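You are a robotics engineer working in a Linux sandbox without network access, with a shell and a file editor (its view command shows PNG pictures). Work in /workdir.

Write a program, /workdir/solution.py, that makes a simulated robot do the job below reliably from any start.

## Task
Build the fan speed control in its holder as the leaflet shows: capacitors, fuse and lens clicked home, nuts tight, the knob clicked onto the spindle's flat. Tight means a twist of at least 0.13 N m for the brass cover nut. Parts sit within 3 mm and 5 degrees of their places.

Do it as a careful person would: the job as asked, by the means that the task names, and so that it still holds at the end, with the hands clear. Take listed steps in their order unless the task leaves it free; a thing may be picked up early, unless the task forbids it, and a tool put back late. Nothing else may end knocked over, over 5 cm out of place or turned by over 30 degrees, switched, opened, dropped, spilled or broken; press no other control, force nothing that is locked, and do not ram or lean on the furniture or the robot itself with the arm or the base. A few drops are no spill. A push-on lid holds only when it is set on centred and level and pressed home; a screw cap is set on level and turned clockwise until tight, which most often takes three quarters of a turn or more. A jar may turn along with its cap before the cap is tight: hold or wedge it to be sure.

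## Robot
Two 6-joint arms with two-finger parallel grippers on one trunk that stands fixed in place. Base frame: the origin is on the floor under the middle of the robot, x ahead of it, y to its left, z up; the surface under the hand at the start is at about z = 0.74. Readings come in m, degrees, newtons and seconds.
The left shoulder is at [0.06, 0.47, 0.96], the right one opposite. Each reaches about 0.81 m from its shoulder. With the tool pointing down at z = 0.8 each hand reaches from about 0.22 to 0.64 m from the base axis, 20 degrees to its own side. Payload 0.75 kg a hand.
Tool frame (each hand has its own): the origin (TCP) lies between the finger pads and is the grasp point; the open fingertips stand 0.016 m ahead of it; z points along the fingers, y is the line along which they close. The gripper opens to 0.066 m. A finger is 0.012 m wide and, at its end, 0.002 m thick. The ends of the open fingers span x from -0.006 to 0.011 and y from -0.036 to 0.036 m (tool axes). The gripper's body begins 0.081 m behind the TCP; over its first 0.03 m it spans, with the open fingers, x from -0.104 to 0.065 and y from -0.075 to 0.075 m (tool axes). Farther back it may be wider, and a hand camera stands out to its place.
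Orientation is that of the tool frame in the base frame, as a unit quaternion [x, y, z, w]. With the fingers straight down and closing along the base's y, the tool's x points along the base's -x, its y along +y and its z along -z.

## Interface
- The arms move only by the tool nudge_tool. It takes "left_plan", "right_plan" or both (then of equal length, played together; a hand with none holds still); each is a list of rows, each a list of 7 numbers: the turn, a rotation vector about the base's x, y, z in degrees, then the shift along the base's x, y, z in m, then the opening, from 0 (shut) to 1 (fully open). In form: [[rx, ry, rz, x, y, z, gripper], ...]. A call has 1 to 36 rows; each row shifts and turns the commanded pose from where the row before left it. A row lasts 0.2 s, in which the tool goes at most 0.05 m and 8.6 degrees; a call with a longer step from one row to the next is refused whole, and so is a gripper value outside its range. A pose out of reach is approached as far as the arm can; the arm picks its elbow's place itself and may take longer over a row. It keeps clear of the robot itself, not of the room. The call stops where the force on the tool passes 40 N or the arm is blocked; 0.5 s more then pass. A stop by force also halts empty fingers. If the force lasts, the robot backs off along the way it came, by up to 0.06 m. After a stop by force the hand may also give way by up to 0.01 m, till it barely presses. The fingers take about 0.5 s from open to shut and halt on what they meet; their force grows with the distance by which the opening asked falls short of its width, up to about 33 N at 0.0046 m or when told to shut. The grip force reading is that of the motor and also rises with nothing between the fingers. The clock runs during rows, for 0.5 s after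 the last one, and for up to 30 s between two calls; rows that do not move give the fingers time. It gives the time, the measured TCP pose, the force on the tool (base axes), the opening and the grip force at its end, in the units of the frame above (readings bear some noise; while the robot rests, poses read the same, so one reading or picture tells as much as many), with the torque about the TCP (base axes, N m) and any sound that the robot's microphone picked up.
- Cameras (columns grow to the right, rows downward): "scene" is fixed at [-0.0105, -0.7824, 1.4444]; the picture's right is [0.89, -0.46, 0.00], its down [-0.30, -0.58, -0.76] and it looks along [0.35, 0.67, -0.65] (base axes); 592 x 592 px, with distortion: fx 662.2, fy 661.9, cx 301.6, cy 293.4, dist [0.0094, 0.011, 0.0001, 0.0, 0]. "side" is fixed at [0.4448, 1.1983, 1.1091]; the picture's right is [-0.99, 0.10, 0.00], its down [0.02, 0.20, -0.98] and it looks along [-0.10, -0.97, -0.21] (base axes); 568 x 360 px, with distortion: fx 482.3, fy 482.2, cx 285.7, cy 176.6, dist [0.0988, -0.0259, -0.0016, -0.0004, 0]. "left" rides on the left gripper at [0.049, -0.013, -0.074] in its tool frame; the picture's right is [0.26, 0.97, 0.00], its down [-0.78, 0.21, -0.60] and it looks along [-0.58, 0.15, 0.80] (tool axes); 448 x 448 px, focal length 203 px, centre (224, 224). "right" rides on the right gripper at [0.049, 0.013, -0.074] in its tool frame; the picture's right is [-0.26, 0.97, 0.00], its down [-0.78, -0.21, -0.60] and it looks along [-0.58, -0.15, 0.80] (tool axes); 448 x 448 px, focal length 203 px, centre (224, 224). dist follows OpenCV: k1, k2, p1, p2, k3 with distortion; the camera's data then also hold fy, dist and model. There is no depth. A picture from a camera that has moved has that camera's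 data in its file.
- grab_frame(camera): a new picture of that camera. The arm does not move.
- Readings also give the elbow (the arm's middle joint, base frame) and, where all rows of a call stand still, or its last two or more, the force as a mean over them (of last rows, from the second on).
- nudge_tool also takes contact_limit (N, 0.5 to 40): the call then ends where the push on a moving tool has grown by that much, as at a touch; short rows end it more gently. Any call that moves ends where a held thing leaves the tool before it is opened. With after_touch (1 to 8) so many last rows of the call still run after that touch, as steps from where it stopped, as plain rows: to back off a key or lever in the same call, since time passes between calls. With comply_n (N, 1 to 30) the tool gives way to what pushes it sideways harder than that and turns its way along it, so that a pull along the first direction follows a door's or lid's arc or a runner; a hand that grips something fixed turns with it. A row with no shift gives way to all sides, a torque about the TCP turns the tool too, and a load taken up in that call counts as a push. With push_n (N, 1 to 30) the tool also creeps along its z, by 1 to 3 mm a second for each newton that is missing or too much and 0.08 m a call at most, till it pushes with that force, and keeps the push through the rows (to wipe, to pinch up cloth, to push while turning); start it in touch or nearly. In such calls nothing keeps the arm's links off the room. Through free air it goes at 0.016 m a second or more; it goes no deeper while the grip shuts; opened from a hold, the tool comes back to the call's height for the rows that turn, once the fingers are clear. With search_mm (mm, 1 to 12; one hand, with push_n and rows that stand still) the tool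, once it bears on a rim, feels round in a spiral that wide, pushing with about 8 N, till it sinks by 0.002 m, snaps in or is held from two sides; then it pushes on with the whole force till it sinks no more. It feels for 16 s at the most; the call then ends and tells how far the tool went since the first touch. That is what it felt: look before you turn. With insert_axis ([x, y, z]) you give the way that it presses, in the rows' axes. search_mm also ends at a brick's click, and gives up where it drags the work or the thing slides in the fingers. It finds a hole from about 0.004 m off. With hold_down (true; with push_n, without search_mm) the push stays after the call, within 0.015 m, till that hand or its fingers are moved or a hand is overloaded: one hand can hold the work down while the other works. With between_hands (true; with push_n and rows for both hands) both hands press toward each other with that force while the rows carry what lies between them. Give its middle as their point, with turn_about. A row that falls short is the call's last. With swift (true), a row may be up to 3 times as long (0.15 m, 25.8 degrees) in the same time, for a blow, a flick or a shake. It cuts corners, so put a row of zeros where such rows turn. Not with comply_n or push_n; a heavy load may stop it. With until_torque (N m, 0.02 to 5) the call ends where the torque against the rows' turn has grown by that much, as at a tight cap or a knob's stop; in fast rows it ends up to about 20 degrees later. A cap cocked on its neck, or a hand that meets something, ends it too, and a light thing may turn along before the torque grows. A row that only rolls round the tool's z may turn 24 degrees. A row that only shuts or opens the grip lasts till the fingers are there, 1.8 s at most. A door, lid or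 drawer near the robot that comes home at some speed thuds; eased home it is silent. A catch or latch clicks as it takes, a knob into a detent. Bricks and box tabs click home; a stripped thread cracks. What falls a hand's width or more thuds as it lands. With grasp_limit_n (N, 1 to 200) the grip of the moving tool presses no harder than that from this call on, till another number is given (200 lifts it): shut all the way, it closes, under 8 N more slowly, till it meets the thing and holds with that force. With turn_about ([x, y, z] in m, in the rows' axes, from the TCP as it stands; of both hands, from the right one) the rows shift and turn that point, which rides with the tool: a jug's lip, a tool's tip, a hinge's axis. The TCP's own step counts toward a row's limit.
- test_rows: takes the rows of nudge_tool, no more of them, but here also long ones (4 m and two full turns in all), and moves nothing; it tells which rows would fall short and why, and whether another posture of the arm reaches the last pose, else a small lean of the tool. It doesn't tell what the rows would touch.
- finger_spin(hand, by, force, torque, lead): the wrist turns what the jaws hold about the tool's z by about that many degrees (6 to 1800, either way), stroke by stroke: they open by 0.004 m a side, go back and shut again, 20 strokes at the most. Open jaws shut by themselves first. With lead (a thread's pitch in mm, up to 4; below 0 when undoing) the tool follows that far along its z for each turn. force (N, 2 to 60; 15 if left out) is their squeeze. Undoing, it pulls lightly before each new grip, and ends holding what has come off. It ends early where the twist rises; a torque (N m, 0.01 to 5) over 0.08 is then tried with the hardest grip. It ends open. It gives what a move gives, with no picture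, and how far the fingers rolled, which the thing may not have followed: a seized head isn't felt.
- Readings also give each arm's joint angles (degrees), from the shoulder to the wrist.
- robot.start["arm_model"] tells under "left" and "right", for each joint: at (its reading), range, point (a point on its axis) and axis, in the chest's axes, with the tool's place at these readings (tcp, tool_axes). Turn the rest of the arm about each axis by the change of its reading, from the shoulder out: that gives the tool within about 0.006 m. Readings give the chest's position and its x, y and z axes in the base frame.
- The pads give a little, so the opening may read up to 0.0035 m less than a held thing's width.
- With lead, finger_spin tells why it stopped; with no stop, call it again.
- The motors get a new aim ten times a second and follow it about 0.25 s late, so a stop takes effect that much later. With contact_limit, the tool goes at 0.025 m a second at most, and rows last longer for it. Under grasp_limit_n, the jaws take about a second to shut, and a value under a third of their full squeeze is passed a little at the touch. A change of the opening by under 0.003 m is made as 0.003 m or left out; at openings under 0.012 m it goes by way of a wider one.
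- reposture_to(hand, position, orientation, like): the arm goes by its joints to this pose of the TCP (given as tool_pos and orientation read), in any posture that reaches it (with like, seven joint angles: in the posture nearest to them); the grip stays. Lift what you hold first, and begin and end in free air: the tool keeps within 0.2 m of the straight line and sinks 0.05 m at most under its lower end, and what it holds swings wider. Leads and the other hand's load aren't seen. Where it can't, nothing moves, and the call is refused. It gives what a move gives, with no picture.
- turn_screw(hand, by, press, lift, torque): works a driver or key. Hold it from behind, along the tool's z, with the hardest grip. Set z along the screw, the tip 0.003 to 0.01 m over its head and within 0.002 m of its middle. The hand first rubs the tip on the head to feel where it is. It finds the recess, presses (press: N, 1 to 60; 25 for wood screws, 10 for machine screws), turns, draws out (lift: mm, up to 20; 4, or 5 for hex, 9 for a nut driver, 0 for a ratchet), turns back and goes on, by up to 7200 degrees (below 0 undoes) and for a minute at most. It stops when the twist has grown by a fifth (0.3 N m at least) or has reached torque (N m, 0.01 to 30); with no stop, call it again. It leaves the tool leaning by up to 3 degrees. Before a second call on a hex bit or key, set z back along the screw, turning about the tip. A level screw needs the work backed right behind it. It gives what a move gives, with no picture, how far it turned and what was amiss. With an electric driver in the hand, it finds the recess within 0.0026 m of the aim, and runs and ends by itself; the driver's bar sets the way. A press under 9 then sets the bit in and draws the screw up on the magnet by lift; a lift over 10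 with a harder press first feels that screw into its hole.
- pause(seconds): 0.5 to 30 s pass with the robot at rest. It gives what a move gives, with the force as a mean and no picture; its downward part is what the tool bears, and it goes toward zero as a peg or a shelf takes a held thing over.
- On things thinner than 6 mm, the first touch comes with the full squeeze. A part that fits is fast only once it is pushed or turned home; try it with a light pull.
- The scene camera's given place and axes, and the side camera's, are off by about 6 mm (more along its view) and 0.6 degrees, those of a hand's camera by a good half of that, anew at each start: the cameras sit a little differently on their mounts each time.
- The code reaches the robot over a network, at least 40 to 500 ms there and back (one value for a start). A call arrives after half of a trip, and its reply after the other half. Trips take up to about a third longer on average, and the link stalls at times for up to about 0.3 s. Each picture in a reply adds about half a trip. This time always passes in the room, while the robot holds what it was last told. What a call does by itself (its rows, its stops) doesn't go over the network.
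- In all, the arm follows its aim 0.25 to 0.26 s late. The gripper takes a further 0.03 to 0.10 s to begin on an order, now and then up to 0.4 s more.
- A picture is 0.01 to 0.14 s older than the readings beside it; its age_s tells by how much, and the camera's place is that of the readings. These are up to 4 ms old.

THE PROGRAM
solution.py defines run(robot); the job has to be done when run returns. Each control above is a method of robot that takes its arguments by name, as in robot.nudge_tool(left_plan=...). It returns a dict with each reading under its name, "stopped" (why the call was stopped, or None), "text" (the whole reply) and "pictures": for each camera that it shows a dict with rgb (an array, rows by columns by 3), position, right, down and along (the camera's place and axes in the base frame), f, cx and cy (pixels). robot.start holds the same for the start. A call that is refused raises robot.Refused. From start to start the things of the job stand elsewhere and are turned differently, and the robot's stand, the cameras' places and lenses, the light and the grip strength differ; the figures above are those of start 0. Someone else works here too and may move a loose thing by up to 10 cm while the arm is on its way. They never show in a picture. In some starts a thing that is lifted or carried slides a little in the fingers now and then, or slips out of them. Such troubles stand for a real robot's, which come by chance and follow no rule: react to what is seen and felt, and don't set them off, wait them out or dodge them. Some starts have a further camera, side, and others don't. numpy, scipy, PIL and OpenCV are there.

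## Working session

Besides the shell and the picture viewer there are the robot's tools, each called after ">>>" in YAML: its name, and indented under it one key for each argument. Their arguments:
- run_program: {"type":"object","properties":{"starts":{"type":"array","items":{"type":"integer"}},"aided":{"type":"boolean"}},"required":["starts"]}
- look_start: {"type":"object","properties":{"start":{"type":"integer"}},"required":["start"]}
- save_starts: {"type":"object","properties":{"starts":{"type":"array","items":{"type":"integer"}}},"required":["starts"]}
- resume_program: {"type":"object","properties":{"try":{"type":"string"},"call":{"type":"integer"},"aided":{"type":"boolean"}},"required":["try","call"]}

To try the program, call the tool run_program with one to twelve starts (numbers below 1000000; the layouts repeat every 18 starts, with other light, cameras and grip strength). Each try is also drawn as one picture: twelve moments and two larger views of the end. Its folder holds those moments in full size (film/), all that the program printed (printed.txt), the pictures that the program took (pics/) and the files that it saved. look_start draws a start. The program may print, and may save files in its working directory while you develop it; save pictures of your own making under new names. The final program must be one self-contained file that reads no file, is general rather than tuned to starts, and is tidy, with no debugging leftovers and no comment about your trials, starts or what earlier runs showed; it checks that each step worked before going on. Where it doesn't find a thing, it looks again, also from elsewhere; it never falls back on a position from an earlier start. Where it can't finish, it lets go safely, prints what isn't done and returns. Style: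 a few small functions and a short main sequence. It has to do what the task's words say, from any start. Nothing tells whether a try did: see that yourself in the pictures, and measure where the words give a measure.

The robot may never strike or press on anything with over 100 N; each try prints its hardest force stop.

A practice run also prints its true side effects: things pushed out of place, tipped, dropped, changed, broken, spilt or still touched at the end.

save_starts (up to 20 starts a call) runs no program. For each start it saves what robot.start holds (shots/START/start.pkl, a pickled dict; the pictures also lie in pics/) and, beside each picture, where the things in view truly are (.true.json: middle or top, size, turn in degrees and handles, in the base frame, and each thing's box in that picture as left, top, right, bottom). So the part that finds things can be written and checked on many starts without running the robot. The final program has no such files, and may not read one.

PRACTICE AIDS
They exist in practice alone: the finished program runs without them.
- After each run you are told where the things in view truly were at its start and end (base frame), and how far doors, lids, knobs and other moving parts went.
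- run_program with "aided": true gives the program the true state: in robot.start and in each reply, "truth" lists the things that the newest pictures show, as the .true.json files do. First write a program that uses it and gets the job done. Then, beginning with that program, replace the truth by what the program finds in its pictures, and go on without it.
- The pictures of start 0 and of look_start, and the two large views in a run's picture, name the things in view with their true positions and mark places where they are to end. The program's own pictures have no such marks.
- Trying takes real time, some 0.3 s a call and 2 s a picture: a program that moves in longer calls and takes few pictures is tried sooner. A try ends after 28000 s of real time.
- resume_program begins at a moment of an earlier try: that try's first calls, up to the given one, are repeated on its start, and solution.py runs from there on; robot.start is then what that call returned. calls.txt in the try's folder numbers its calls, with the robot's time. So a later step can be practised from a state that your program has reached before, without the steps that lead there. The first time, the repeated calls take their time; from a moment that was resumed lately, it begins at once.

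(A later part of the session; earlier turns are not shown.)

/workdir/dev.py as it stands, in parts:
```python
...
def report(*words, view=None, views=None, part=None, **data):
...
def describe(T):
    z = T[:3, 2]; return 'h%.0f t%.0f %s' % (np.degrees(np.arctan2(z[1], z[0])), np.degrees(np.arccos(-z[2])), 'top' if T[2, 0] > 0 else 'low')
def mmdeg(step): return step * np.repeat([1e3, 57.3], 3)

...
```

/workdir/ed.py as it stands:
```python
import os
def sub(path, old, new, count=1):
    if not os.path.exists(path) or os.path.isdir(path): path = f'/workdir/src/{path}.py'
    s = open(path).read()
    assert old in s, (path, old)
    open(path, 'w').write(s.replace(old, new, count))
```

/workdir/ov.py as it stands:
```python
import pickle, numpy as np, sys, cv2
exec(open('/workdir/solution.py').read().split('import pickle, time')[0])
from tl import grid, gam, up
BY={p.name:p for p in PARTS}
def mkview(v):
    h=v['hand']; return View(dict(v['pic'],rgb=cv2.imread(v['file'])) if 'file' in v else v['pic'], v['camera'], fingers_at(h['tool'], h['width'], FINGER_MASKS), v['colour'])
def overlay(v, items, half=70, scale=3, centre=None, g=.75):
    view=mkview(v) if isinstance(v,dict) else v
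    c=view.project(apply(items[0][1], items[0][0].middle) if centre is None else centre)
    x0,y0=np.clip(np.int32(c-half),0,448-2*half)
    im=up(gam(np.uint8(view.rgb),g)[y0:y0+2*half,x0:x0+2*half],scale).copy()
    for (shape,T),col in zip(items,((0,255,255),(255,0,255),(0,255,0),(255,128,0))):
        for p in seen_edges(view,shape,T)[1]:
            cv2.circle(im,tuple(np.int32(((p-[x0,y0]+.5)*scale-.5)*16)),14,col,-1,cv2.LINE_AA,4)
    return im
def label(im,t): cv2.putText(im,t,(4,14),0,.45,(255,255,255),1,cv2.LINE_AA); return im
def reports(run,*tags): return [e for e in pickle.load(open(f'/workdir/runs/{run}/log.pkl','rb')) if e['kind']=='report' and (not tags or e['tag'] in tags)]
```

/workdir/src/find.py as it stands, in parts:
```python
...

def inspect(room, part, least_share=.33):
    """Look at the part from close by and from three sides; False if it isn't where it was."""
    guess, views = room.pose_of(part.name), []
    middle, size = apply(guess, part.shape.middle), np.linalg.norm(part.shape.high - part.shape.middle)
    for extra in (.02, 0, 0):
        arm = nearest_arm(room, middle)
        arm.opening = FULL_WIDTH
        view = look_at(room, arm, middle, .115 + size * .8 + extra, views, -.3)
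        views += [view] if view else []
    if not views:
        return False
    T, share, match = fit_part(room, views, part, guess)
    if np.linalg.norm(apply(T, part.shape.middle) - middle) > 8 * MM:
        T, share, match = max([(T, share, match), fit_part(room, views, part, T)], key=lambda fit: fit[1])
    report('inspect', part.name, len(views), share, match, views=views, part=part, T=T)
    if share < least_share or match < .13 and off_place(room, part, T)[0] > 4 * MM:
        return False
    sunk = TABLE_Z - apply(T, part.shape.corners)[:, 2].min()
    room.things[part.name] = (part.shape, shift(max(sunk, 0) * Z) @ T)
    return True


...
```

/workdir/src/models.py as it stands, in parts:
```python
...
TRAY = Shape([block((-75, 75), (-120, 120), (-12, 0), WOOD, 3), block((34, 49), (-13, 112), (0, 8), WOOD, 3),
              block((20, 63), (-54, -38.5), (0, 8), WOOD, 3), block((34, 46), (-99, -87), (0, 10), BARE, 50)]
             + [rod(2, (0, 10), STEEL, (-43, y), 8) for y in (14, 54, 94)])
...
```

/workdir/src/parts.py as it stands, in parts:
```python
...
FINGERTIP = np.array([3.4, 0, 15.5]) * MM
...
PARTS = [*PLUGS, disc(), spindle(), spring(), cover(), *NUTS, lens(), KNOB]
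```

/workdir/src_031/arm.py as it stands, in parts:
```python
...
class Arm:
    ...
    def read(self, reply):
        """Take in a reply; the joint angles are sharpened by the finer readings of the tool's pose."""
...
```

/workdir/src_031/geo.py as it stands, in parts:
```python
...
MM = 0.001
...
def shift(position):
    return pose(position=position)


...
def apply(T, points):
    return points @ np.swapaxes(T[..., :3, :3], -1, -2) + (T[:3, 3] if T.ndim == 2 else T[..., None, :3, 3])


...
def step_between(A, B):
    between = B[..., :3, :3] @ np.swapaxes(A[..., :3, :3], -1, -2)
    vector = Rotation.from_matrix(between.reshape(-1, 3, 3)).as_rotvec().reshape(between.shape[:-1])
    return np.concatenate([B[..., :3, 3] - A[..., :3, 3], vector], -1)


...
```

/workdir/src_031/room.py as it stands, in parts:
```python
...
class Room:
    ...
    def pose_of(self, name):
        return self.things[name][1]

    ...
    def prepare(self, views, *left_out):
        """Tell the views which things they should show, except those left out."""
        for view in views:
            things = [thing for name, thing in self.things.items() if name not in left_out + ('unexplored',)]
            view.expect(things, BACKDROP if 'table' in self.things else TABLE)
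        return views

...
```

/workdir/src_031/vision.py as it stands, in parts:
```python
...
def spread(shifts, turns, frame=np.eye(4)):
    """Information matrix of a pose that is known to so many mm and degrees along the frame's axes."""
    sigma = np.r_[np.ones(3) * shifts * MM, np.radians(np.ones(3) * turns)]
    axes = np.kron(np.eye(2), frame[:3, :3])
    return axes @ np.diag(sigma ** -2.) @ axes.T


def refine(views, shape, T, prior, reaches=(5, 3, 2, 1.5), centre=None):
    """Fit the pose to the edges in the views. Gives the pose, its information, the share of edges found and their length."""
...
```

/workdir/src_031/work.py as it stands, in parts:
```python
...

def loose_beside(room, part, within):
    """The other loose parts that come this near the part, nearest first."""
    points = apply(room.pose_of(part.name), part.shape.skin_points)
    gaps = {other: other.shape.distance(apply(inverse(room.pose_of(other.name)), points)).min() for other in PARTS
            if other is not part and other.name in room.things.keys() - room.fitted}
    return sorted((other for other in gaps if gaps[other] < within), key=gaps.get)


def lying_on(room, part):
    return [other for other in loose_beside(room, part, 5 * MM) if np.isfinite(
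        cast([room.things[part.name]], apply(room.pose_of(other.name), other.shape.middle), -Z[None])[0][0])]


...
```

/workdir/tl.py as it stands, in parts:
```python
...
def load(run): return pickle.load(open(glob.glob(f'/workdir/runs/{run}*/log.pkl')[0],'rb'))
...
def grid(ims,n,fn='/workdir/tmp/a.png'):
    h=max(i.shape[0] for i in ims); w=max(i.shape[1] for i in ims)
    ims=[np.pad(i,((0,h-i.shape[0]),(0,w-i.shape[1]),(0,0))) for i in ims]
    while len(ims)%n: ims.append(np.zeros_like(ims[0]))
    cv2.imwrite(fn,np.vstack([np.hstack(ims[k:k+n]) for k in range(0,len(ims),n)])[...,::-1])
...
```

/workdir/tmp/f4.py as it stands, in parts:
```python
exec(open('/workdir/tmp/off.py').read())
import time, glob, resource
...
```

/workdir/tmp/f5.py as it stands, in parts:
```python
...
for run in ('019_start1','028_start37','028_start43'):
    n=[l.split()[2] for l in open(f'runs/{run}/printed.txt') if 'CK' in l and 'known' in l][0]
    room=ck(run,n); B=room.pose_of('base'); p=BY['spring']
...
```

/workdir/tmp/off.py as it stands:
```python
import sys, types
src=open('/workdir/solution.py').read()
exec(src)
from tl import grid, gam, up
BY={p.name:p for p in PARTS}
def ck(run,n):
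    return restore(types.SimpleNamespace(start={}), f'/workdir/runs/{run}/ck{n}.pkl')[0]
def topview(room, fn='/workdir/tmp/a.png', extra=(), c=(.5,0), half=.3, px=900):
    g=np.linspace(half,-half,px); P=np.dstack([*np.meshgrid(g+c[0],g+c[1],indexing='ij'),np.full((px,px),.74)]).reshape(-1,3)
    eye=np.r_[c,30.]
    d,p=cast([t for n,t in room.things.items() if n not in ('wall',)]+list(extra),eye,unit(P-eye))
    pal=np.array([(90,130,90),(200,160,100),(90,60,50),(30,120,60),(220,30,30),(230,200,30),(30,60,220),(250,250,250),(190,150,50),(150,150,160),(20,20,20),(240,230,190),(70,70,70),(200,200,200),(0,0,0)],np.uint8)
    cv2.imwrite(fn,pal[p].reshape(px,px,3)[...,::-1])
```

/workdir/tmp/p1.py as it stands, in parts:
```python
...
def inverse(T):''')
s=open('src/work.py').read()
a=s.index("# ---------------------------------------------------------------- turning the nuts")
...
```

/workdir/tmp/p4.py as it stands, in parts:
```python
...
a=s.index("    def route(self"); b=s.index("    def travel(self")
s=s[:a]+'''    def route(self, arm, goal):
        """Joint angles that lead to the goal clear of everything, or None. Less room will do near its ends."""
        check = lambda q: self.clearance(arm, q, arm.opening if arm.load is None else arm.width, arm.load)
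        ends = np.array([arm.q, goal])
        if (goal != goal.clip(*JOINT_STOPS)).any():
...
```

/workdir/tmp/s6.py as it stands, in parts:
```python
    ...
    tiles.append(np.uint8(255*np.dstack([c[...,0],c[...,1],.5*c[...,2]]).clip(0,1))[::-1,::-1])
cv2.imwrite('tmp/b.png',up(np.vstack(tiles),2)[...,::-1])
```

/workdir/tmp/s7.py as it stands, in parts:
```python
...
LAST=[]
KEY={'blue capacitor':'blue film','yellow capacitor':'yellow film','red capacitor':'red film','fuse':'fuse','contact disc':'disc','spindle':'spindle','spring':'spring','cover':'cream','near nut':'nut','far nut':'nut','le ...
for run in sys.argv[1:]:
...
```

```bash
cd /workdir && for r in 39 40 49; do echo == $r; ./w 028_start$r | grep -B16 -A6 "Setback: the spring" | cut -c1-200; done; for r in 36 49 51; do echo == $r; ./w 028_start$r | tail -12 | cut -c1-200; done
```

```text
== 39
 1213 carry spring right 12.6 h-174 t8 top h-15 t7 top True
 1234 approach spring 0.78 [-0.59 0.07 -0.02 -0. -0. 0.01]
 1250 gripped 11.2 12.6
 1253 load spring 1 [0.55 0.64 0.67] [ 0.27 -0.06 0.14 0.06 -0. 0.01]
 1264 load spring 0 [0.53 0.6 0.62] [-0. -0. -0. 0. -0. 0.]
 1275 load spring 1 [0.54 0.64 0.67] [-0.18 -0.15 -0.09 -0.06 0. -0.01]
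 1280 peck [0. 0.] [-0.88 -0.37 36.9 -0.14 -0.09 -0.04] [1.4 1.3 2. ]
 1282 lowered 12.1 30.29 [0.4 1.9 1.6]
 1284 lowered 19.2 22.87 [1.4 1.5 2.5]
 1287 lowered 26.3 15.66 [1.2 0.9 3.1]
 1289 lowered 33.4 9.04 [2. 1.5 2.9]
 1291 lowered 40.5 2.12 [1.3 3.6 3.1]
 1293 lowered 45.1 1.82 [-3.1 -2. 6.3]
 1295 press 5 1.74 [-4.7 -3.4 10.6]
 1304 placed spring [0.69 0.53 0.27] [ 0.9 -0.72 1.13 2.98 5.26 -0.55] ([0.415, -0.109, 0.786], -34.0, 0)
 1304 off spring 1.96 1.09 6.04
Setback: the spring does not sit right.
 1304 SETBACK the spring does not sit right
 1304 CK 464 setback
 1315 inspect spring 3 0.71 -0.09
 1315 off spring 0.98 1.23 2.15
 1315 CK 470 done spring
 1334 inspect cover 3 0.76 0.72
== 40
 1185 approach spring 0.64 [ 0.3 -0.17 -0. -0. 0. 0.02]
 1197 gripped 11.2 12.6
 1200 load spring 1 [0.17 0.64 0.64] [ 0.9 -0.15 0.47 -0.08 0. -0.02]
 1203 load spring 0 [0.65 0.67 0.7 ] [ 0. 0. 0. -0. -0. -0.]
 1214 load spring 1 [0.58 0.69 0.72] [-0.28 -0.13 -0.15 -0.01 -0. 0. ]
 1219 peck [0. 0.] [ 1.9 0.45 43.44 0.38 -0.51 0.09] [-0.9 -1.2 6.1]
 1225 peck [-0. 0.] [-1.14 -2.18 35.56 -0.16 0.29 -0.08] [0.4 0.6 2.7]
 1227 lowered 12.1 30.43 [0.1 1.6 4. ]
 1229 lowered 19.2 25.46 [-2.2 -3.5 5.1]
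 1231 lowered 26.3 17.83 [-1.1 -1.9 4.5]
 1232 lowered 33.4 11.22 [-1.2 -2.4 4.1]
 1234 lowered 40.5 4.3 [1.8 2.3 3.5]
 1236 lowered 45.1 1.78 [-0.3 -0.7 4.7]
 1238 press 5 1.72 [-0.5 -1.1 9.2]
 1250 placed spring [0.55 0.35 0.28] [ 1.43 2.62 -1.92 0.11 1.36 0.21] ([0.464, -0.009, 0.786], 173.0, 0)
 1250 off spring 3.07 -1.93 1.37
Setback: the spring does not sit right.
 1250 SETBACK the spring does not sit right
 1250 CK 455 setback
 1267 inspect spring 3 0.64 -0.05
 1267 off spring 0.74 1.57 3.33
 1267 CK 461 done spring
 1286 inspect cover 3 0.75 0.8
== 49
 1378 carry spring right 12.6 h-41 t30 top h16 t30 top True
 1389 approach spring 0.71 [ 0.25 -0.15 -0.01 -0. -0. -0.02]
 1405 gripped 11.4 12.6
 1408 load spring 1 [0.59 0.71 0.71] [ 0.25 -0.06 0.12 -0.01 0. 0. ]
 1413 load spring 0 [0.67 0.7 0.73] [-0. 0. -0. 0. -0. 0.]
 1424 load spring 0 [0.62 0.65 0.69] [ 0. 0. 0. 0. -0. 0.]
 1430 peck [0. 0.] [-0.55 -2.69 34.73 0.15 0.36 -0.49] [-0.6 -1. 1.8]
 1432 lowered 12.1 29.4 [-2.5 -3.3 4. ]
 1434 lowered 19.2 23.74 [ 0.4 -1.1 2.8]
 1436 lowered 26.3 17.26 [2.9 1.3 3.4]
 1438 lowered 33.4 9.41 [-0.3 0.2 4. ]
 1440 lowered 40.5 3.04 [1.9 3. 2.8]
 1442 lowered 45.1 1.55 [0.7 0.3 5.1]
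 1444 press 5 1.6 [-3.5 -3.5 8.7]
 1456 placed spring [0.65 0.36 0.31] [ 0.92 -0.34 1.57 -4.47 2.42 0.25] ([0.565, -0.058, 0.786], -58.0, 0)
 1456 off spring 1.27 1.54 5.09
Setback: the spring does not sit right.
 1456 SETBACK the spring does not sit right
 1456 CK 523 setback
 1477 inspect spring 3 0.63 0.04
 1477 off spring 0.3 2.13 4.56
 1477 carry spring right 12.6 h44 t26 low h46 t30 low True
 1485 approach spring 0.68 [-0.37 -0.71 -0.02 0. 0.01 -0.23]
 1504 gripped 11.4 12.6
 1507 load spring 2 [0.45 0.41 0.65] [ -1.82 0.02 1.57 -0.01 -28.48 0.01]
Setback: the spring has turned in the fingers.
 1507 SETBACK the spring has turned in the fingers
 1507 CK 540 setback
 1523 put [ 1.51 -0.13 2.04 -0.02 0.13 -0.43]
 1538 inspect spring 3 0.66 0.52
 1538 off spring 230.64 -36.69 0.13
 1538 carry spring right 12.6 h-41 t37 top h16 t38 top True
== 36
 3019 lowered 10.0 4.16 [2.2 3.6 4.3]
 3021 lowered 12.5 4.09 [0.7 0.2 7. ]
 3023 lowered 15.0 3.64 [ 2.6 2.3 10.4]
 3025 press 8 3.52 [-3.4 -2.1 14.3]
 3027 SOUND ['heard: snap']
 3027 press 15 2.52 [-1.1 -0.8 19.2]
 3029 pointing 0 2.01 0 ([0.414, -0.107, 0.818], -94.0, 1) ([0.422, -0.107, 0.791], -85.0, 1) [-1.5 0.7 6.2]
 3031 pointing 0 -0.41 1.8 ([0.414, -0.107, 0.818], -91.0, 1) ([0.422, -0.107, 0.791], -82.0, 1) [-3.7 -3.3 2.9]
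 3035 CK 1080 done knob
The fan speed control is built.
real 3877.558622598648 cpu 488.537436963
 
== 49
 3678 lowered 10.0 3.38 [-2.4 -1.5 3.5]
 3680 lowered 12.5 3.14 [-1.1 -0.9 4. ]
 3682 lowered 15.0 3.17 [0.2 1.3 6.8]
 3684 press 8 2.82 [-2.1 -0.5 12.8]
 3686 SOUND ['heard: snap']
 3686 press 15 1.97 [-3. -1.4 18.6]
 3688 pointing 0 1.31 0 ([0.566, -0.059, 0.818], -91.0, 2) ([0.573, -0.06, 0.791], -102.0, 2) [1.9 1.9 3.7]
 3690 pointing 0 0.13 1.18 ([0.566, -0.059, 0.819], -90.0, 2) ([0.572, -0.06, 0.791], -101.0, 2) [ 8.2 10.1 -4.2]
 3695 CK 1516 done knob
The fan speed control is built.
real 4264.845352649689 cpu 314.6045256
 
== 51
 2615 pointing 0 -0.12 -0.38 ([0.464, -0.059, 0.82], -91.0, 3) ([0.472, -0.059, 0.791], -96.0, 1) [ 5.1 6.7 -3.9]
 2618 lowered 10.0 4.46 [-2. 0.8 5.4]
 2619 lowered 12.5 4.04 [-6.2 -5.2 7. ]
 2621 lowered 15.0 3.94 [-5. -2.7 8.3]
 2623 press 8 3.62 [-3.9 -3.4 14.3]
 2625 SOUND ['heard: snap']
 2625 press 15 2.83 [-4.1 -3.3 19.2]
 2627 pointing 0 -0.45 0 ([0.466, -0.057, 0.818], -90.0, 2) ([0.473, -0.058, 0.791], -95.0, 2) [-2.2 1.7 5.9]
 2631 CK 1002 done knob
The fan speed control is built.
real 3304.148300886154 cpu 317.128744344
 
```

```bash
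cd /workdir && cat > tmp/g1.py <<'E'
exec(open('/workdir/tmp/off.py').read())
from ov import mkview, overlay, reports, label
L=pickle.load(open('runs/028_start36/log.pkl','rb'))
room=ck('028_start36',554)
for e in L:
    if e['kind']=='move' and e['h']=='right' and (1560<e['t']<1574 or 1610<e['t']<1620 or 1660<e['t']<1673):
        print(e['t'],apply(e['T'],FINGERTIP).round(4),describe(e['T']),e['q'].round(1),(e['aim']-e['q']).round(1),e['F'],e['w'])
print(room.pose_of('near nut').round(3),room.pose_of('tray').round(3))
es=[e for e in reports('028_start36','approach') if 1560<e['t']<1700]
tiles=[overlay(e['views'][0],[(BY['near nut'].shape,e['T'])],half=224,scale=1) for e in es]
topview(room,'tmp/b.png',c=(.35,-.35),half=.25,px=448)
tiles=(tiles+[cv2.imread('tmp/b.png')])[:4]
cv2.imwrite('tmp/a.png',grid(tiles,2)[...,::-1])
E
./py tmp/g1.py; ./w 028_start36 1672 1800 200; cat tl.py
```

```text
1561.8 [ 0.2988 -0.4066  0.7839] h-89 t34 top [ 38.   19.7 131.5 -31.9  57.2  -2.6] [ 0.6 -0.7 -0.5  0.   0.3  0.1] [-2.  -2.7  0.1] 0.0446
1564.0 [ 0.3033 -0.4264  0.7613] h-86 t33 top [ 34.5  22.6 134.2 -37.7  50.4   0.4] [-0.2 -0.4  0.3  0.1  0.4  0.5] [1.4 1.5 2.1] 0.0248
1566.5 [ 0.3022 -0.4288  0.753 ] h-86 t33 top [ 34.5  24.3 134.4 -39.2  49.2   2.7] [-0.3  0.1  0.1  0.4 -0.1 -0.1] [-1.   3.3 12.9] 0.0248
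1569.7 [ 0.2983 -0.4289  0.7526] h-87 t34 top [ 34.9  24.6 134.5 -38.6  49.8   2.8] [-0.7  0.9  0.   0.1 -1.2 -0.1] [-7.9  3.7 33.4] 0.0248
1572.4 [ 0.2984 -0.429   0.7531] h-87 t34 top [ 35.   24.4 134.7 -38.9  49.7   2.7] [-0.8  1.1 -0.2  0.4 -1.1  0.1] [-1.1  1.6  2.7] 0.0248
1612.1 [ 0.3108 -0.4372  0.7918] h159 t15 top [  2.3  13.4 130.    8.5  52.4  16.1] [-0.5 -1.3 -0.1  0.5 -0.1 -1. ] [-1.5  1.  -3.1] 0.0449
1614.3 [ 0.2986 -0.4358  0.7627] h159 t15 top [  2.7  17.2 133.2   9.5  45.3  14.7] [ 0.6 -0.1  0.2  0.3 -0.3 -0.6] [ 0.9 -0.4  2.7] 0.037
1616.8 [ 0.2985 -0.4355  0.7555] h160 t15 top [  2.8  18.6 133.2   9.7  44.   14.3] [ 0.5  0.7  0.2  0.8 -1.1 -0.7] [-4.8 -4.5 24.5] 0.0363
1619.2 [ 0.2983 -0.435   0.7555] h158 t15 top [  2.5  18.7 133.2  10.3  44.1  13.2] [ 0.8  0.6  0.2  0.2 -1.2  0.5] [-0.4 -1.5  5.4] 0.037
1661.4 [ 0.3001 -0.4333  0.7932] h-164 t0 low [   9.2    3.1  143.3    0.9   35.7 -150.5] [-0.3 -1.2  0.8  0.3 -1.  -0.7] [ 4.9  1.7 -2.9] 0.0449
1663.8 [ 0.2981 -0.4344  0.7603] h169 t0 low [   8.8   10.2  144.6    1.3   27.4 -151.2] [-0.1 -0.6  0.2  0.7 -0.3 -0.8] [ 1.9 -0.4  2.9] 0.037
1666.3 [ 0.2978 -0.4345  0.7541] h139 t0 low [   8.8   11.5  144.9    1.3   25.5 -152.1] [-0.   0.7 -0.1 -0.6 -1.   0. ] [-5.8 -0.4 26.2] 0.0363
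1669.6 [ 0.2947 -0.4357  0.7433] h-176 t1 low [   8.7   14.1  144.9    1.2   23.7 -152.3] [ 0.1 -0.2 -0.1 -0.1 -1.1  0.3] [-5.7 -1.  13.3] 0.0366
1672.4 [ 0.3011 -0.4333  0.754 ] h32 t1 top [   8.7   11.5  145.     2.    24.4 -152.3] [ 0.   2.4 -0.1 -1.  -1.8  0.3] [-2.6 -1.5  8.9] 0.0366
[[-0.924  0.001  0.382  0.292]
 [ 0.382  0.001  0.924 -0.444]
 [ 0.     1.    -0.001  0.749]
 [ 0.     0.     0.     1.   ]] [[ 0.985 -0.172  0.006  0.375]
 [ 0.173  0.985 -0.006 -0.341]
 [-0.005  0.007  1.     0.75 ]
 [ 0.     0.     0.     1.   ]]
 1672 STOPPED stopped in row 11 (right hand): the force on the tool passed its limit at 44 N (the readings are from after the stop); the commanded pose is now the measured one
 1672 SETBACK the right arm met with trouble: stopped in row 11 (right hand): the force on the tool passed its limit at 44 N (the readings are from after the stop); the commanded pose is now the measu
 1672 CK 580 setback
 1687 inspect near nut 3 0.66 0.77
 1687 off near nut 380.64 -60.35 90.04
 1687 carry near nut right 17.6 h69 t37 top h-75 t38 top False
 1712 approach near nut 0.67 [ 0.22 1.17 -0.01 -0. 0. -0.05]
 1725 gripped 16.2 17.6
 1728 load near nut 1 [0.65 0.68 0.68] [-0.2 0.01 -0.09 0.03 0. -0.05]
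 1753 put [ 0.37 -1.25 0.34 -0.17 -0.04 -0.01]
 1774 inspect near nut 3 0.62 0.69
 1774 off near nut 144.34 -60.43 90.04
 1774 carry near nut right 17.6 h105 t30 low h90 t60 top True
 1782 approach near nut 0.6 [ 0.29 0.08 -0.1 0. 0. -0.13]
 1791 gripped 16.2 17.6
 1794 load near nut 1 [0.61 0.63 0.64] [-0.12 -0. -0.05 -0.02 0. -0.02]
import pickle,cv2,numpy as np,glob
np.set_printoptions(suppress=True,linewidth=200,precision=4)
def load(run): return pickle.load(open(glob.glob(f'/workdir/runs/{run}*/log.pkl')[0],'rb'))
def pics(run,tag=None): return [e for e in load(run) if e['kind']=='pic' and (tag is None or e['tag']==tag)]
def grid(ims,n,fn='/workdir/tmp/a.png'):
    h=max(i.shape[0] for i in ims); w=max(i.shape[1] for i in ims)
    ims=[np.pad(i,((0,h-i.shape[0]),(0,w-i.shape[1]),(0,0))) for i in ims]
    while len(ims)%n: ims.append(np.zeros_like(ims[0]))
    cv2.imwrite(fn,np.vstack([np.hstack(ims[k:k+n]) for k in range(0,len(ims),n)])[...,::-1])
def up(im,s): return cv2.resize(im,None,fx=s,fy=s,interpolation=cv2.INTER_CUBIC)
def gam(im,g=0.7): return (255*(im/255.)**g).astype(np.uint8)Traceback (most recent call last):
  File "/workdir/tmp/g1.py", line 13, in <module>
    cv2.imwrite('tmp/a.png',grid(tiles,2)[...,::-1])
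                            ~~~~~~~~~~~~~^^^^^^^^^^
TypeError: 'NoneType' object is not subscriptable
```

View /workdir/tmp/a.png

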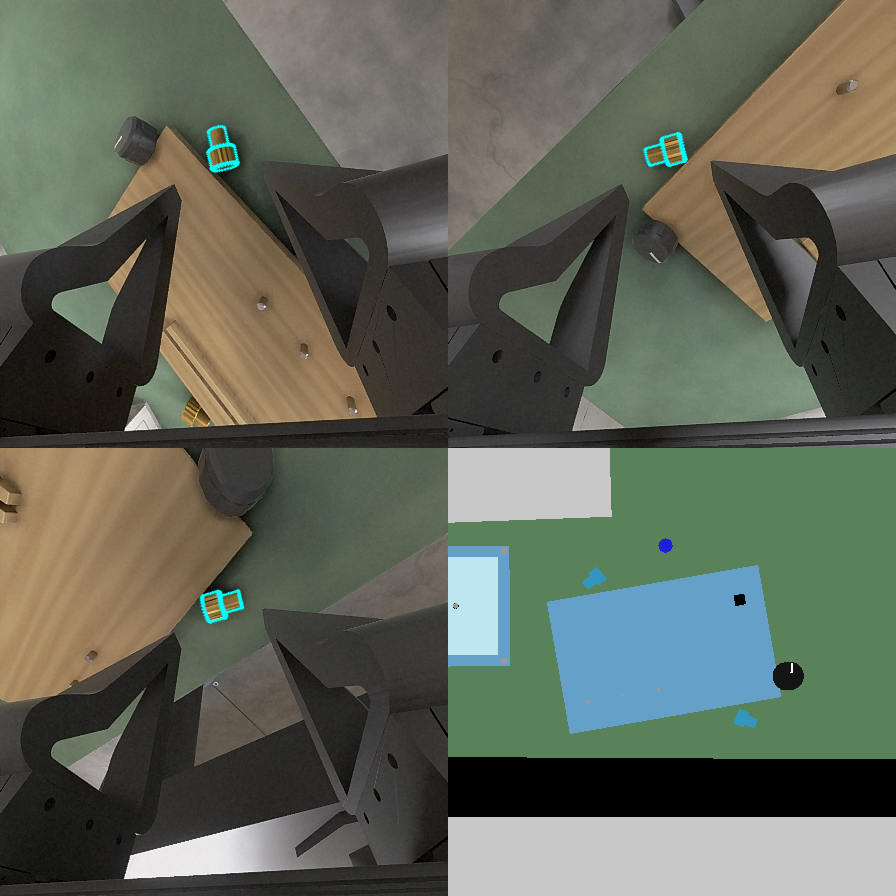

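```bash
cd /workdir && cat > tmp/e1.py <<'E'
from ed import sub
s=open('src/work.py').read()
a=s.index("def loose_beside"); b=s.index("def lying_on")
lb=s[a:b]; open('src/work.py','w').write(s[:a]+s[b:])
sub('find','def inspect(', lb+'''def see_neighbours(room, views, part):
    """Correct the poses of what lies round the part by these close views of it."""
    for name in room.things.keys() & {'tray', *(other.name for other in loose_beside(room, part, 35 * MM))}:
        shape, T = room.things[name]
        fit = refine(room.prepare(views, name), shape, T, spread((3, 3, 1), (.2, .2, 1.5)), (9, 6, 4, 2, 1.5))
        report('neighbour', name, fit.share, fit.length, mmdeg(step_between(T, fit.pose)))
        if fit.share > .45:
            room.things[name] = (shape, fit.pose)


def inspect(''')
sub('find','''    room.things[part.name] = (part.shape, shift(max(sunk, 0) * Z) @ T)
''','''    room.things[part.name] = (part.shape, shift(max(sunk, 0) * Z) @ T)
    see_neighbours(room, views, part)
''')
E
./py tmp/e1.py; ./mk dev.py; cat > tmp/g2.py <<'E'
exec(open('/workdir/tmp/off.py').read())
from ov import mkview, overlay, reports, label
import time
tiles=[]
for run in sys.argv[1:]:
    n=[l.split()[2] for l in open(f'runs/{run}/printed.txt') if 'CK' in l and 'known' in l][0]
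    for e in reports(run,'inspect'):
        room=ck(run,n); p=BY[e['part']]
        for k,T in e['things'].items():
            if k in BY: room.things[k]=(BY[k].shape,T)
        room.fitted={q.name for q in PARTS[:PARTS.index(p)]}
        room.things[p.name]=(p.shape,e['T']); views=[mkview(v) for v in e['views']]
        print(run,round(e['t']),p.name,e['T'][:2,3].round(2)); t=time.time()
        old=room.pose_of('tray'); see_neighbours(room,views,p)
        if run=='028_start36' and 1540<e['t']<1600:
            tiles+=[overlay(v,[(TRAY,room.pose_of('tray')),(TRAY,old),(p.shape,e['T'])],half=100,scale=2,centre=e['T'][:3,3]) for v in views]
if tiles: grid(tiles,3)
E
./py tmp/g2.py 028_start36 028_start49 | cut -c1-150; cat > tmp/g3.py <<'E'
import pickle,glob,numpy as np,re
for f in sorted(glob.glob('/workdir/runs/028*/log.pkl')):
    L=pickle.load(open(f,'rb')); ts={int(l.split()[0]) for l in open(f.replace('log.pkl','printed.txt')) if ' stroke ' in l}
    F=np.array([(e['F'][2],e['t']) for e in L if e['kind']=='move' and e.get('sent') and round(e['t']) in ts])
    print(f.split('/')[3],len(F),np.percentile(F[:,0],[50,90,99]).round(1),F[np.argsort(-F[:,0])[:5]].round().tolist())
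E
./py tmp/g3.py
```

```text
2188 solution.py
028_start36 232 blue capacitor [ 0.32 -0.17]
  186 neighbour tray 0.67 833.17 [ 0.1955  0.7323  0.6166 -0.0168  0.5484  0.2109]
028_start36 302 blue capacitor [ 0.31 -0.01]
  186 neighbour tray 0.56 262.48 [ 1.6484  2.1671  0.5687 -0.0441  0.084   0.2922]
  186 neighbour yellow capacitor 0.67 276.65 [-0.2562  1.1365  0.9593  0.038   0.0408  0.5496]
028_start36 374 yellow capacitor [ 0.3  -0.08]
  186 neighbour tray 0.71 10.0 [ 0.0895 -0.4723  0.0435  0.0018  0.0084  0.5497]
028_start36 458 yellow capacitor [ 0.32 -0.07]
  186 neighbour tray 0.72 48.0 [-0.0182 -0.0791 -0.693  -0.1222 -0.0167  0.7097]
028_start36 546 yellow capacitor [0.3  0.15]
  186 neighbour tray 0.66 115.13 [ 2.4917 -0.1402  0.8958 -0.1454 -0.0084 -0.1   ]
  186 neighbour contact disc 0.78 570.84 [ 1.0182  0.9142  1.4344  0.1127 -0.089   0.122 ]
028_start36 674 red capacitor [ 0.26 -0.3 ]
  186 neighbour tray 0.64 718.81 [-0.5334  0.0929  0.9782 -0.0014  0.6368  0.5234]
  186 neighbour spindle 0.65 255.87 [-1.6298  0.2465  1.7542  0.351   0.2056  0.3164]
028_start36 750 red capacitor [ 0.3  -0.21]
  186 neighbour tray 0.55 438.22 [ 0.6097  0.6607 -0.1039  0.2269  0.2504  0.3889]
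028_start36 849 fuse [ 0.42 -0.5 ]
  186 neighbour tray 0.63 370.44 [ 0.29   -0.0656  1.5207 -0.9248 -0.3685  0.5942]
028_start36 928 fuse [ 0.31 -0.03]
  186 neighbour tray 0.78 220.01 [ 2.7379 -0.6994 -0.2324 -0.1856 -0.0443  0.5221]
028_start36 1096 contact disc [0.34 0.11]
  186 neighbour tray 0.0 0.0 [0. 0. 0. 0. 0. 0.]
028_start36 1187 spindle [ 0.33 -0.27]
  186 neighbour tray 0.62 1027.87 [-0.035  -1.1182  1.7803  0.081   0.6946  0.3181]
028_start36 1332 spring [ 0.47 -0.45]
  186 neighbour tray 0.64 714.53 [-0.9023 -0.8292  1.1711 -0.5572 -0.0054  0.5193]
028_start36 1421 cover [0.48 0.3 ]
  186 neighbour tray 0.63 135.04 [ 3.2235 -0.4243  0.4508 -0.1281  0.0124 -0.6776]
028_start36 1542 near nut [ 0.29 -0.44]
  186 neighbour tray 0.67 432.54 [-3.372   1.1604  0.9453 -0.3397  0.27   -0.308 ]
028_start36 1589 near nut [ 0.29 -0.44]
  186 neighbour tray 0.61 673.45 [-2.7379 -0.0548  0.7983 -0.3206  0.2586 -0.3968]
028_start36 1633 near nut [ 0.29 -0.44]
  186 neighbour tray 0.65 396.31 [-2.7561  1.0248  1.8544  0.0382  0.2619 -0.2402]
028_start36 1687 near nut [ 0.29 -0.45]
  186 neighbour tray 0.67 947.12 [-0.5737  1.7289  1.4277 -0.5015 -0.1439  0.495 ]
028_start36 1774 near nut [ 0.31 -0.18]
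  186 neighbour tray 0.58 463.74 [ 2.8183  2.4701 -0.291   0.2306  0.2853  1.169 ]
028_start36 2285 far nut [ 0.44 -0.25]
  186 neighbour tray 0.58 1139.52 [ 2.6375  1.4557  0.5608  0.3913 -0.5037  0.7276]
028_start36 2876 lens [ 0.49 -0.34]
  186 neighbour tray 0.57 516.48 [-0.3363  0.2704  1.2919 -0.2912 -0.0299  1.755 ]
028_start36 2961 knob [ 0.35 -0.47]
  186 neighbour tray 0.7 424.83 [-1.2694  1.6746  1.8766 -0.5517  0.2315  1.6522]
028_start49 210 blue capacitor [ 0.52 -0.36]
  165 neighbour tray 0.64 1163.95 [-0.267  -0.1098  0.378   0.0663 -0.0465  0.2751]
028_start49 280 blue capacitor [ 0.45 -0.06]
  165 neighbour tray 0.63 339.81 [ 0.1678  1.1751  0.8368 -0.0072 -0.1981  0.359 ]
  165 neighbour contact disc 0.67 723.6 [-0.4693 -0.0772 -0.2183 -0.0578 -0.1191 -0.0961]
  165 neighbour yellow capacitor 0.72 305.1 [-0.236  -0.2703 -0.4895 -0.1864 -0.1453  0.1563]
028_start49 374 yellow capacitor [ 0.41 -0.09]
  165 neighbour tray 0.69 55.0 [ 0.7042  0.1875  0.2825  0.001  -0.0151  0.1906]
028_start49 444 yellow capacitor [ 0.44 -0.23]
  165 neighbour tray 0.59 674.35 [ 0.0196 -0.2725 -0.1325  0.3097 -0.4245  0.4037]
  165 neighbour far nut 0.57 334.56 [ 0.2903 -0.3604  0.0675  0.0004 -0.0049  1.2615]
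028_start49 517 yellow capacitor [ 0.45 -0.07]
  165 neighbour tray 0.69 426.19 [ 0.409   0.1126  0.2253 -0.1266 -0.135   0.3299]
  165 neighbour contact disc 0.63 716.56 [-0.4419  0.0991 -0.5667 -0.066  -0.1057 -0.3361]
  165 neighbour spindle 0.59 294.31 [-0.0096 -0.0292 -0.3932 -0.1821 -0.0243 -0.4108]
028_start49 663 red capacitor [ 0.67 -0.31]
  165 neighbour tray 0.47 603.56 [ 0.0855 -0.3338  0.1954 -0.1645  0.4941  0.0875]
028_start49 731 red capacitor [ 0.45 -0.05]
  165 neighbour tray 0.5 126.31 [-0.0994 -1.0338 -0.4239 -0.1023 -0.0815 -0.2962]
  165 neighbour contact disc 0.69 596.11 [-0.416  -0.0033 -0.5568  0.0997 -0.3062 -0.0083]
028_start49 851 fuse [ 0.44 -0.34]
  165 neighbour tray 0.62 722.54 [-0.2898  0.2129  0.2607  0.0896 -0.3587  0.2802]
028_start49 915 fuse [ 0.45 -0.05]
  165 neighbour tray 0.66 507.25 [-0.2456  0.9653  0.7292  0.0421  0.024   0.2606]
  165 neighbour contact disc 0.68 743.59 [-0.2743 -0.1621 -0.065  -0.156   0.0423 -0.2724]
028_start49 1019 contact disc [0.44 0.  ]
  165 neighbour tray 0.69 293.3 [ 0.7644  0.4558  0.4899 -0.1186 -0.0546  0.0255]
028_start49 1134 spindle [ 0.48 -0.1 ]
  165 neighbour tray 0.63 847.55 [ 0.3791  0.1571  0.2081  0.1262 -0.0834  0.3267]
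028_start49 1174 spindle [ 0.49 -0.1 ]
  165 neighbour tray 0.65 440.81 [ 0.3902 -0.1658  0.0596 -0.038  -0.2235  0.2174]
028_start49 1378 spring [ 0.65 -0.42]
  165 neighbour tray 0.55 523.37 [-0.8896 -0.6457  0.1083  0.0399 -0.05    0.3178]
028_start49 1477 spring [ 0.57 -0.05]
  165 neighbour tray 0.71 240.95 [ 1.3842 -0.7331  0.3608 -0.2337 -0.0957  0.1771]
028_start49 1538 spring [ 0.43 -0.24]
  165 neighbour tray 0.59 652.11 [ 0.1659  0.1784 -0.1508  0.2513 -0.2707  0.3578]
  165 neighbour far nut 0.53 325.88 [ 0.3072 -0.1891 -0.1351 -0.0371  0.0389  0.688 ]
028_start49 1629 cover [0.52 0.27]
  165 neighbour tray 0.73 224.95 [ 2.1773 -0.5266  0.1198 -0.04   -0.0019  0.1495]
028_start49 1712 cover [0.43 0.04]
  165 neighbour tray 0.7 384.09 [ 1.7084 -0.4765 -0.358  -0.1145 -0.0535  0.2476]
028_start49 1807 near nut [ 0.65 -0.35]
  165 neighbour tray 0.47 605.67 [-0.6138  0.0694  0.8871 -0.0804  0.0396  0.1262]
028_start49 2410 far nut [ 0.41 -0.3 ]
  165 neighbour tray 0.57 815.06 [ 0.0597  0.2364 -0.3566 -0.406  -0.0753 -0.2678]
028_start49 3453 lens [ 0.48 -0.27]
  165 neighbour tray 0.57 1006.08 [-0.3625  0.0289 -0.0039  0.0223 -0.2629  0.2933]
028_start49 3553 knob [ 0.57 -0.13]
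  165 neighbour tray 0.55 779.83 [ 0.2616 -0.4319  0.0804 -0.0995 -0.1096  0.2084]
028_start49 3620 knob [ 0.43 -0.24]
  165 neighbour tray 0.58 953.69 [-0.275   0.5382 -0.1471  0.0001 -0.202   0.2852]
028_start36 165 [ 3.8 14.2 25.8] [[33.0, 1570.0], [26.0, 1666.0], [26.0, 718.0], [24.0, 1617.0], [23.0, 712.0]]
028_start37 54 [2.7 3.7 4.8] [[5.0, 568.0], [4.0, 336.0], [4.0, 929.0], [4.0, 768.0], [4.0, 765.0]]
028_start39 130 [ 2.6  4.8 16.5] [[23.0, 2056.0], [18.0, 2053.0], [14.0, 2049.0], [12.0, 2059.0], [10.0, 274.0]]
028_start40 152 [2.5 5.3 8.1] [[8.0, 2392.0], [8.0, 2478.0], [8.0, 2449.0], [8.0, 2481.0], [7.0, 658.0]]
028_start43 51 [3.  4.2 7.8] [[8.0, 457.0], [8.0, 460.0], [6.0, 1077.0], [5.0, 931.0], [4.0, 1105.0]]
028_start44 132 [2.5 3.6 4.8] [[6.0, 2312.0], [5.0, 2255.0], [4.0, 424.0], [4.0, 493.0], [4.0, 1800.0]]
028_start45 142 [2.7 3.9 4.7] [[6.0, 2234.0], [5.0, 1246.0], [4.0, 3308.0], [4.0, 3044.0], [4.0, 708.0]]
028_start46 119 [2.4 3.6 5.4] [[7.0, 1592.0], [5.0, 2195.0], [5.0, 2211.0], [5.0, 2192.0], [5.0, 2156.0]]
028_start48 388 [2.9 5.2 9. ] [[12.0, 2016.0], [10.0, 2041.0], [10.0, 2013.0], [9.0, 2113.0], [9.0, 2080.0]]
028_start49 194 [2.5 4.5 7.7] [[10.0, 2296.0], [8.0, 1222.0], [8.0, 2293.0], [7.0, 2325.0], [7.0, 2322.0]]
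028_start51 156 [ 2.7  5.2 10.5] [[15.0, 1856.0], [12.0, 1852.0], [9.0, 1849.0], [8.0, 1730.0], [8.0, 1733.0]]
028_start52 319 [4.  6.3 9.3] [[10.0, 2198.0], [9.0, 2033.0], [9.0, 2036.0], [9.0, 2187.0], [9.0, 2194.0]]
```

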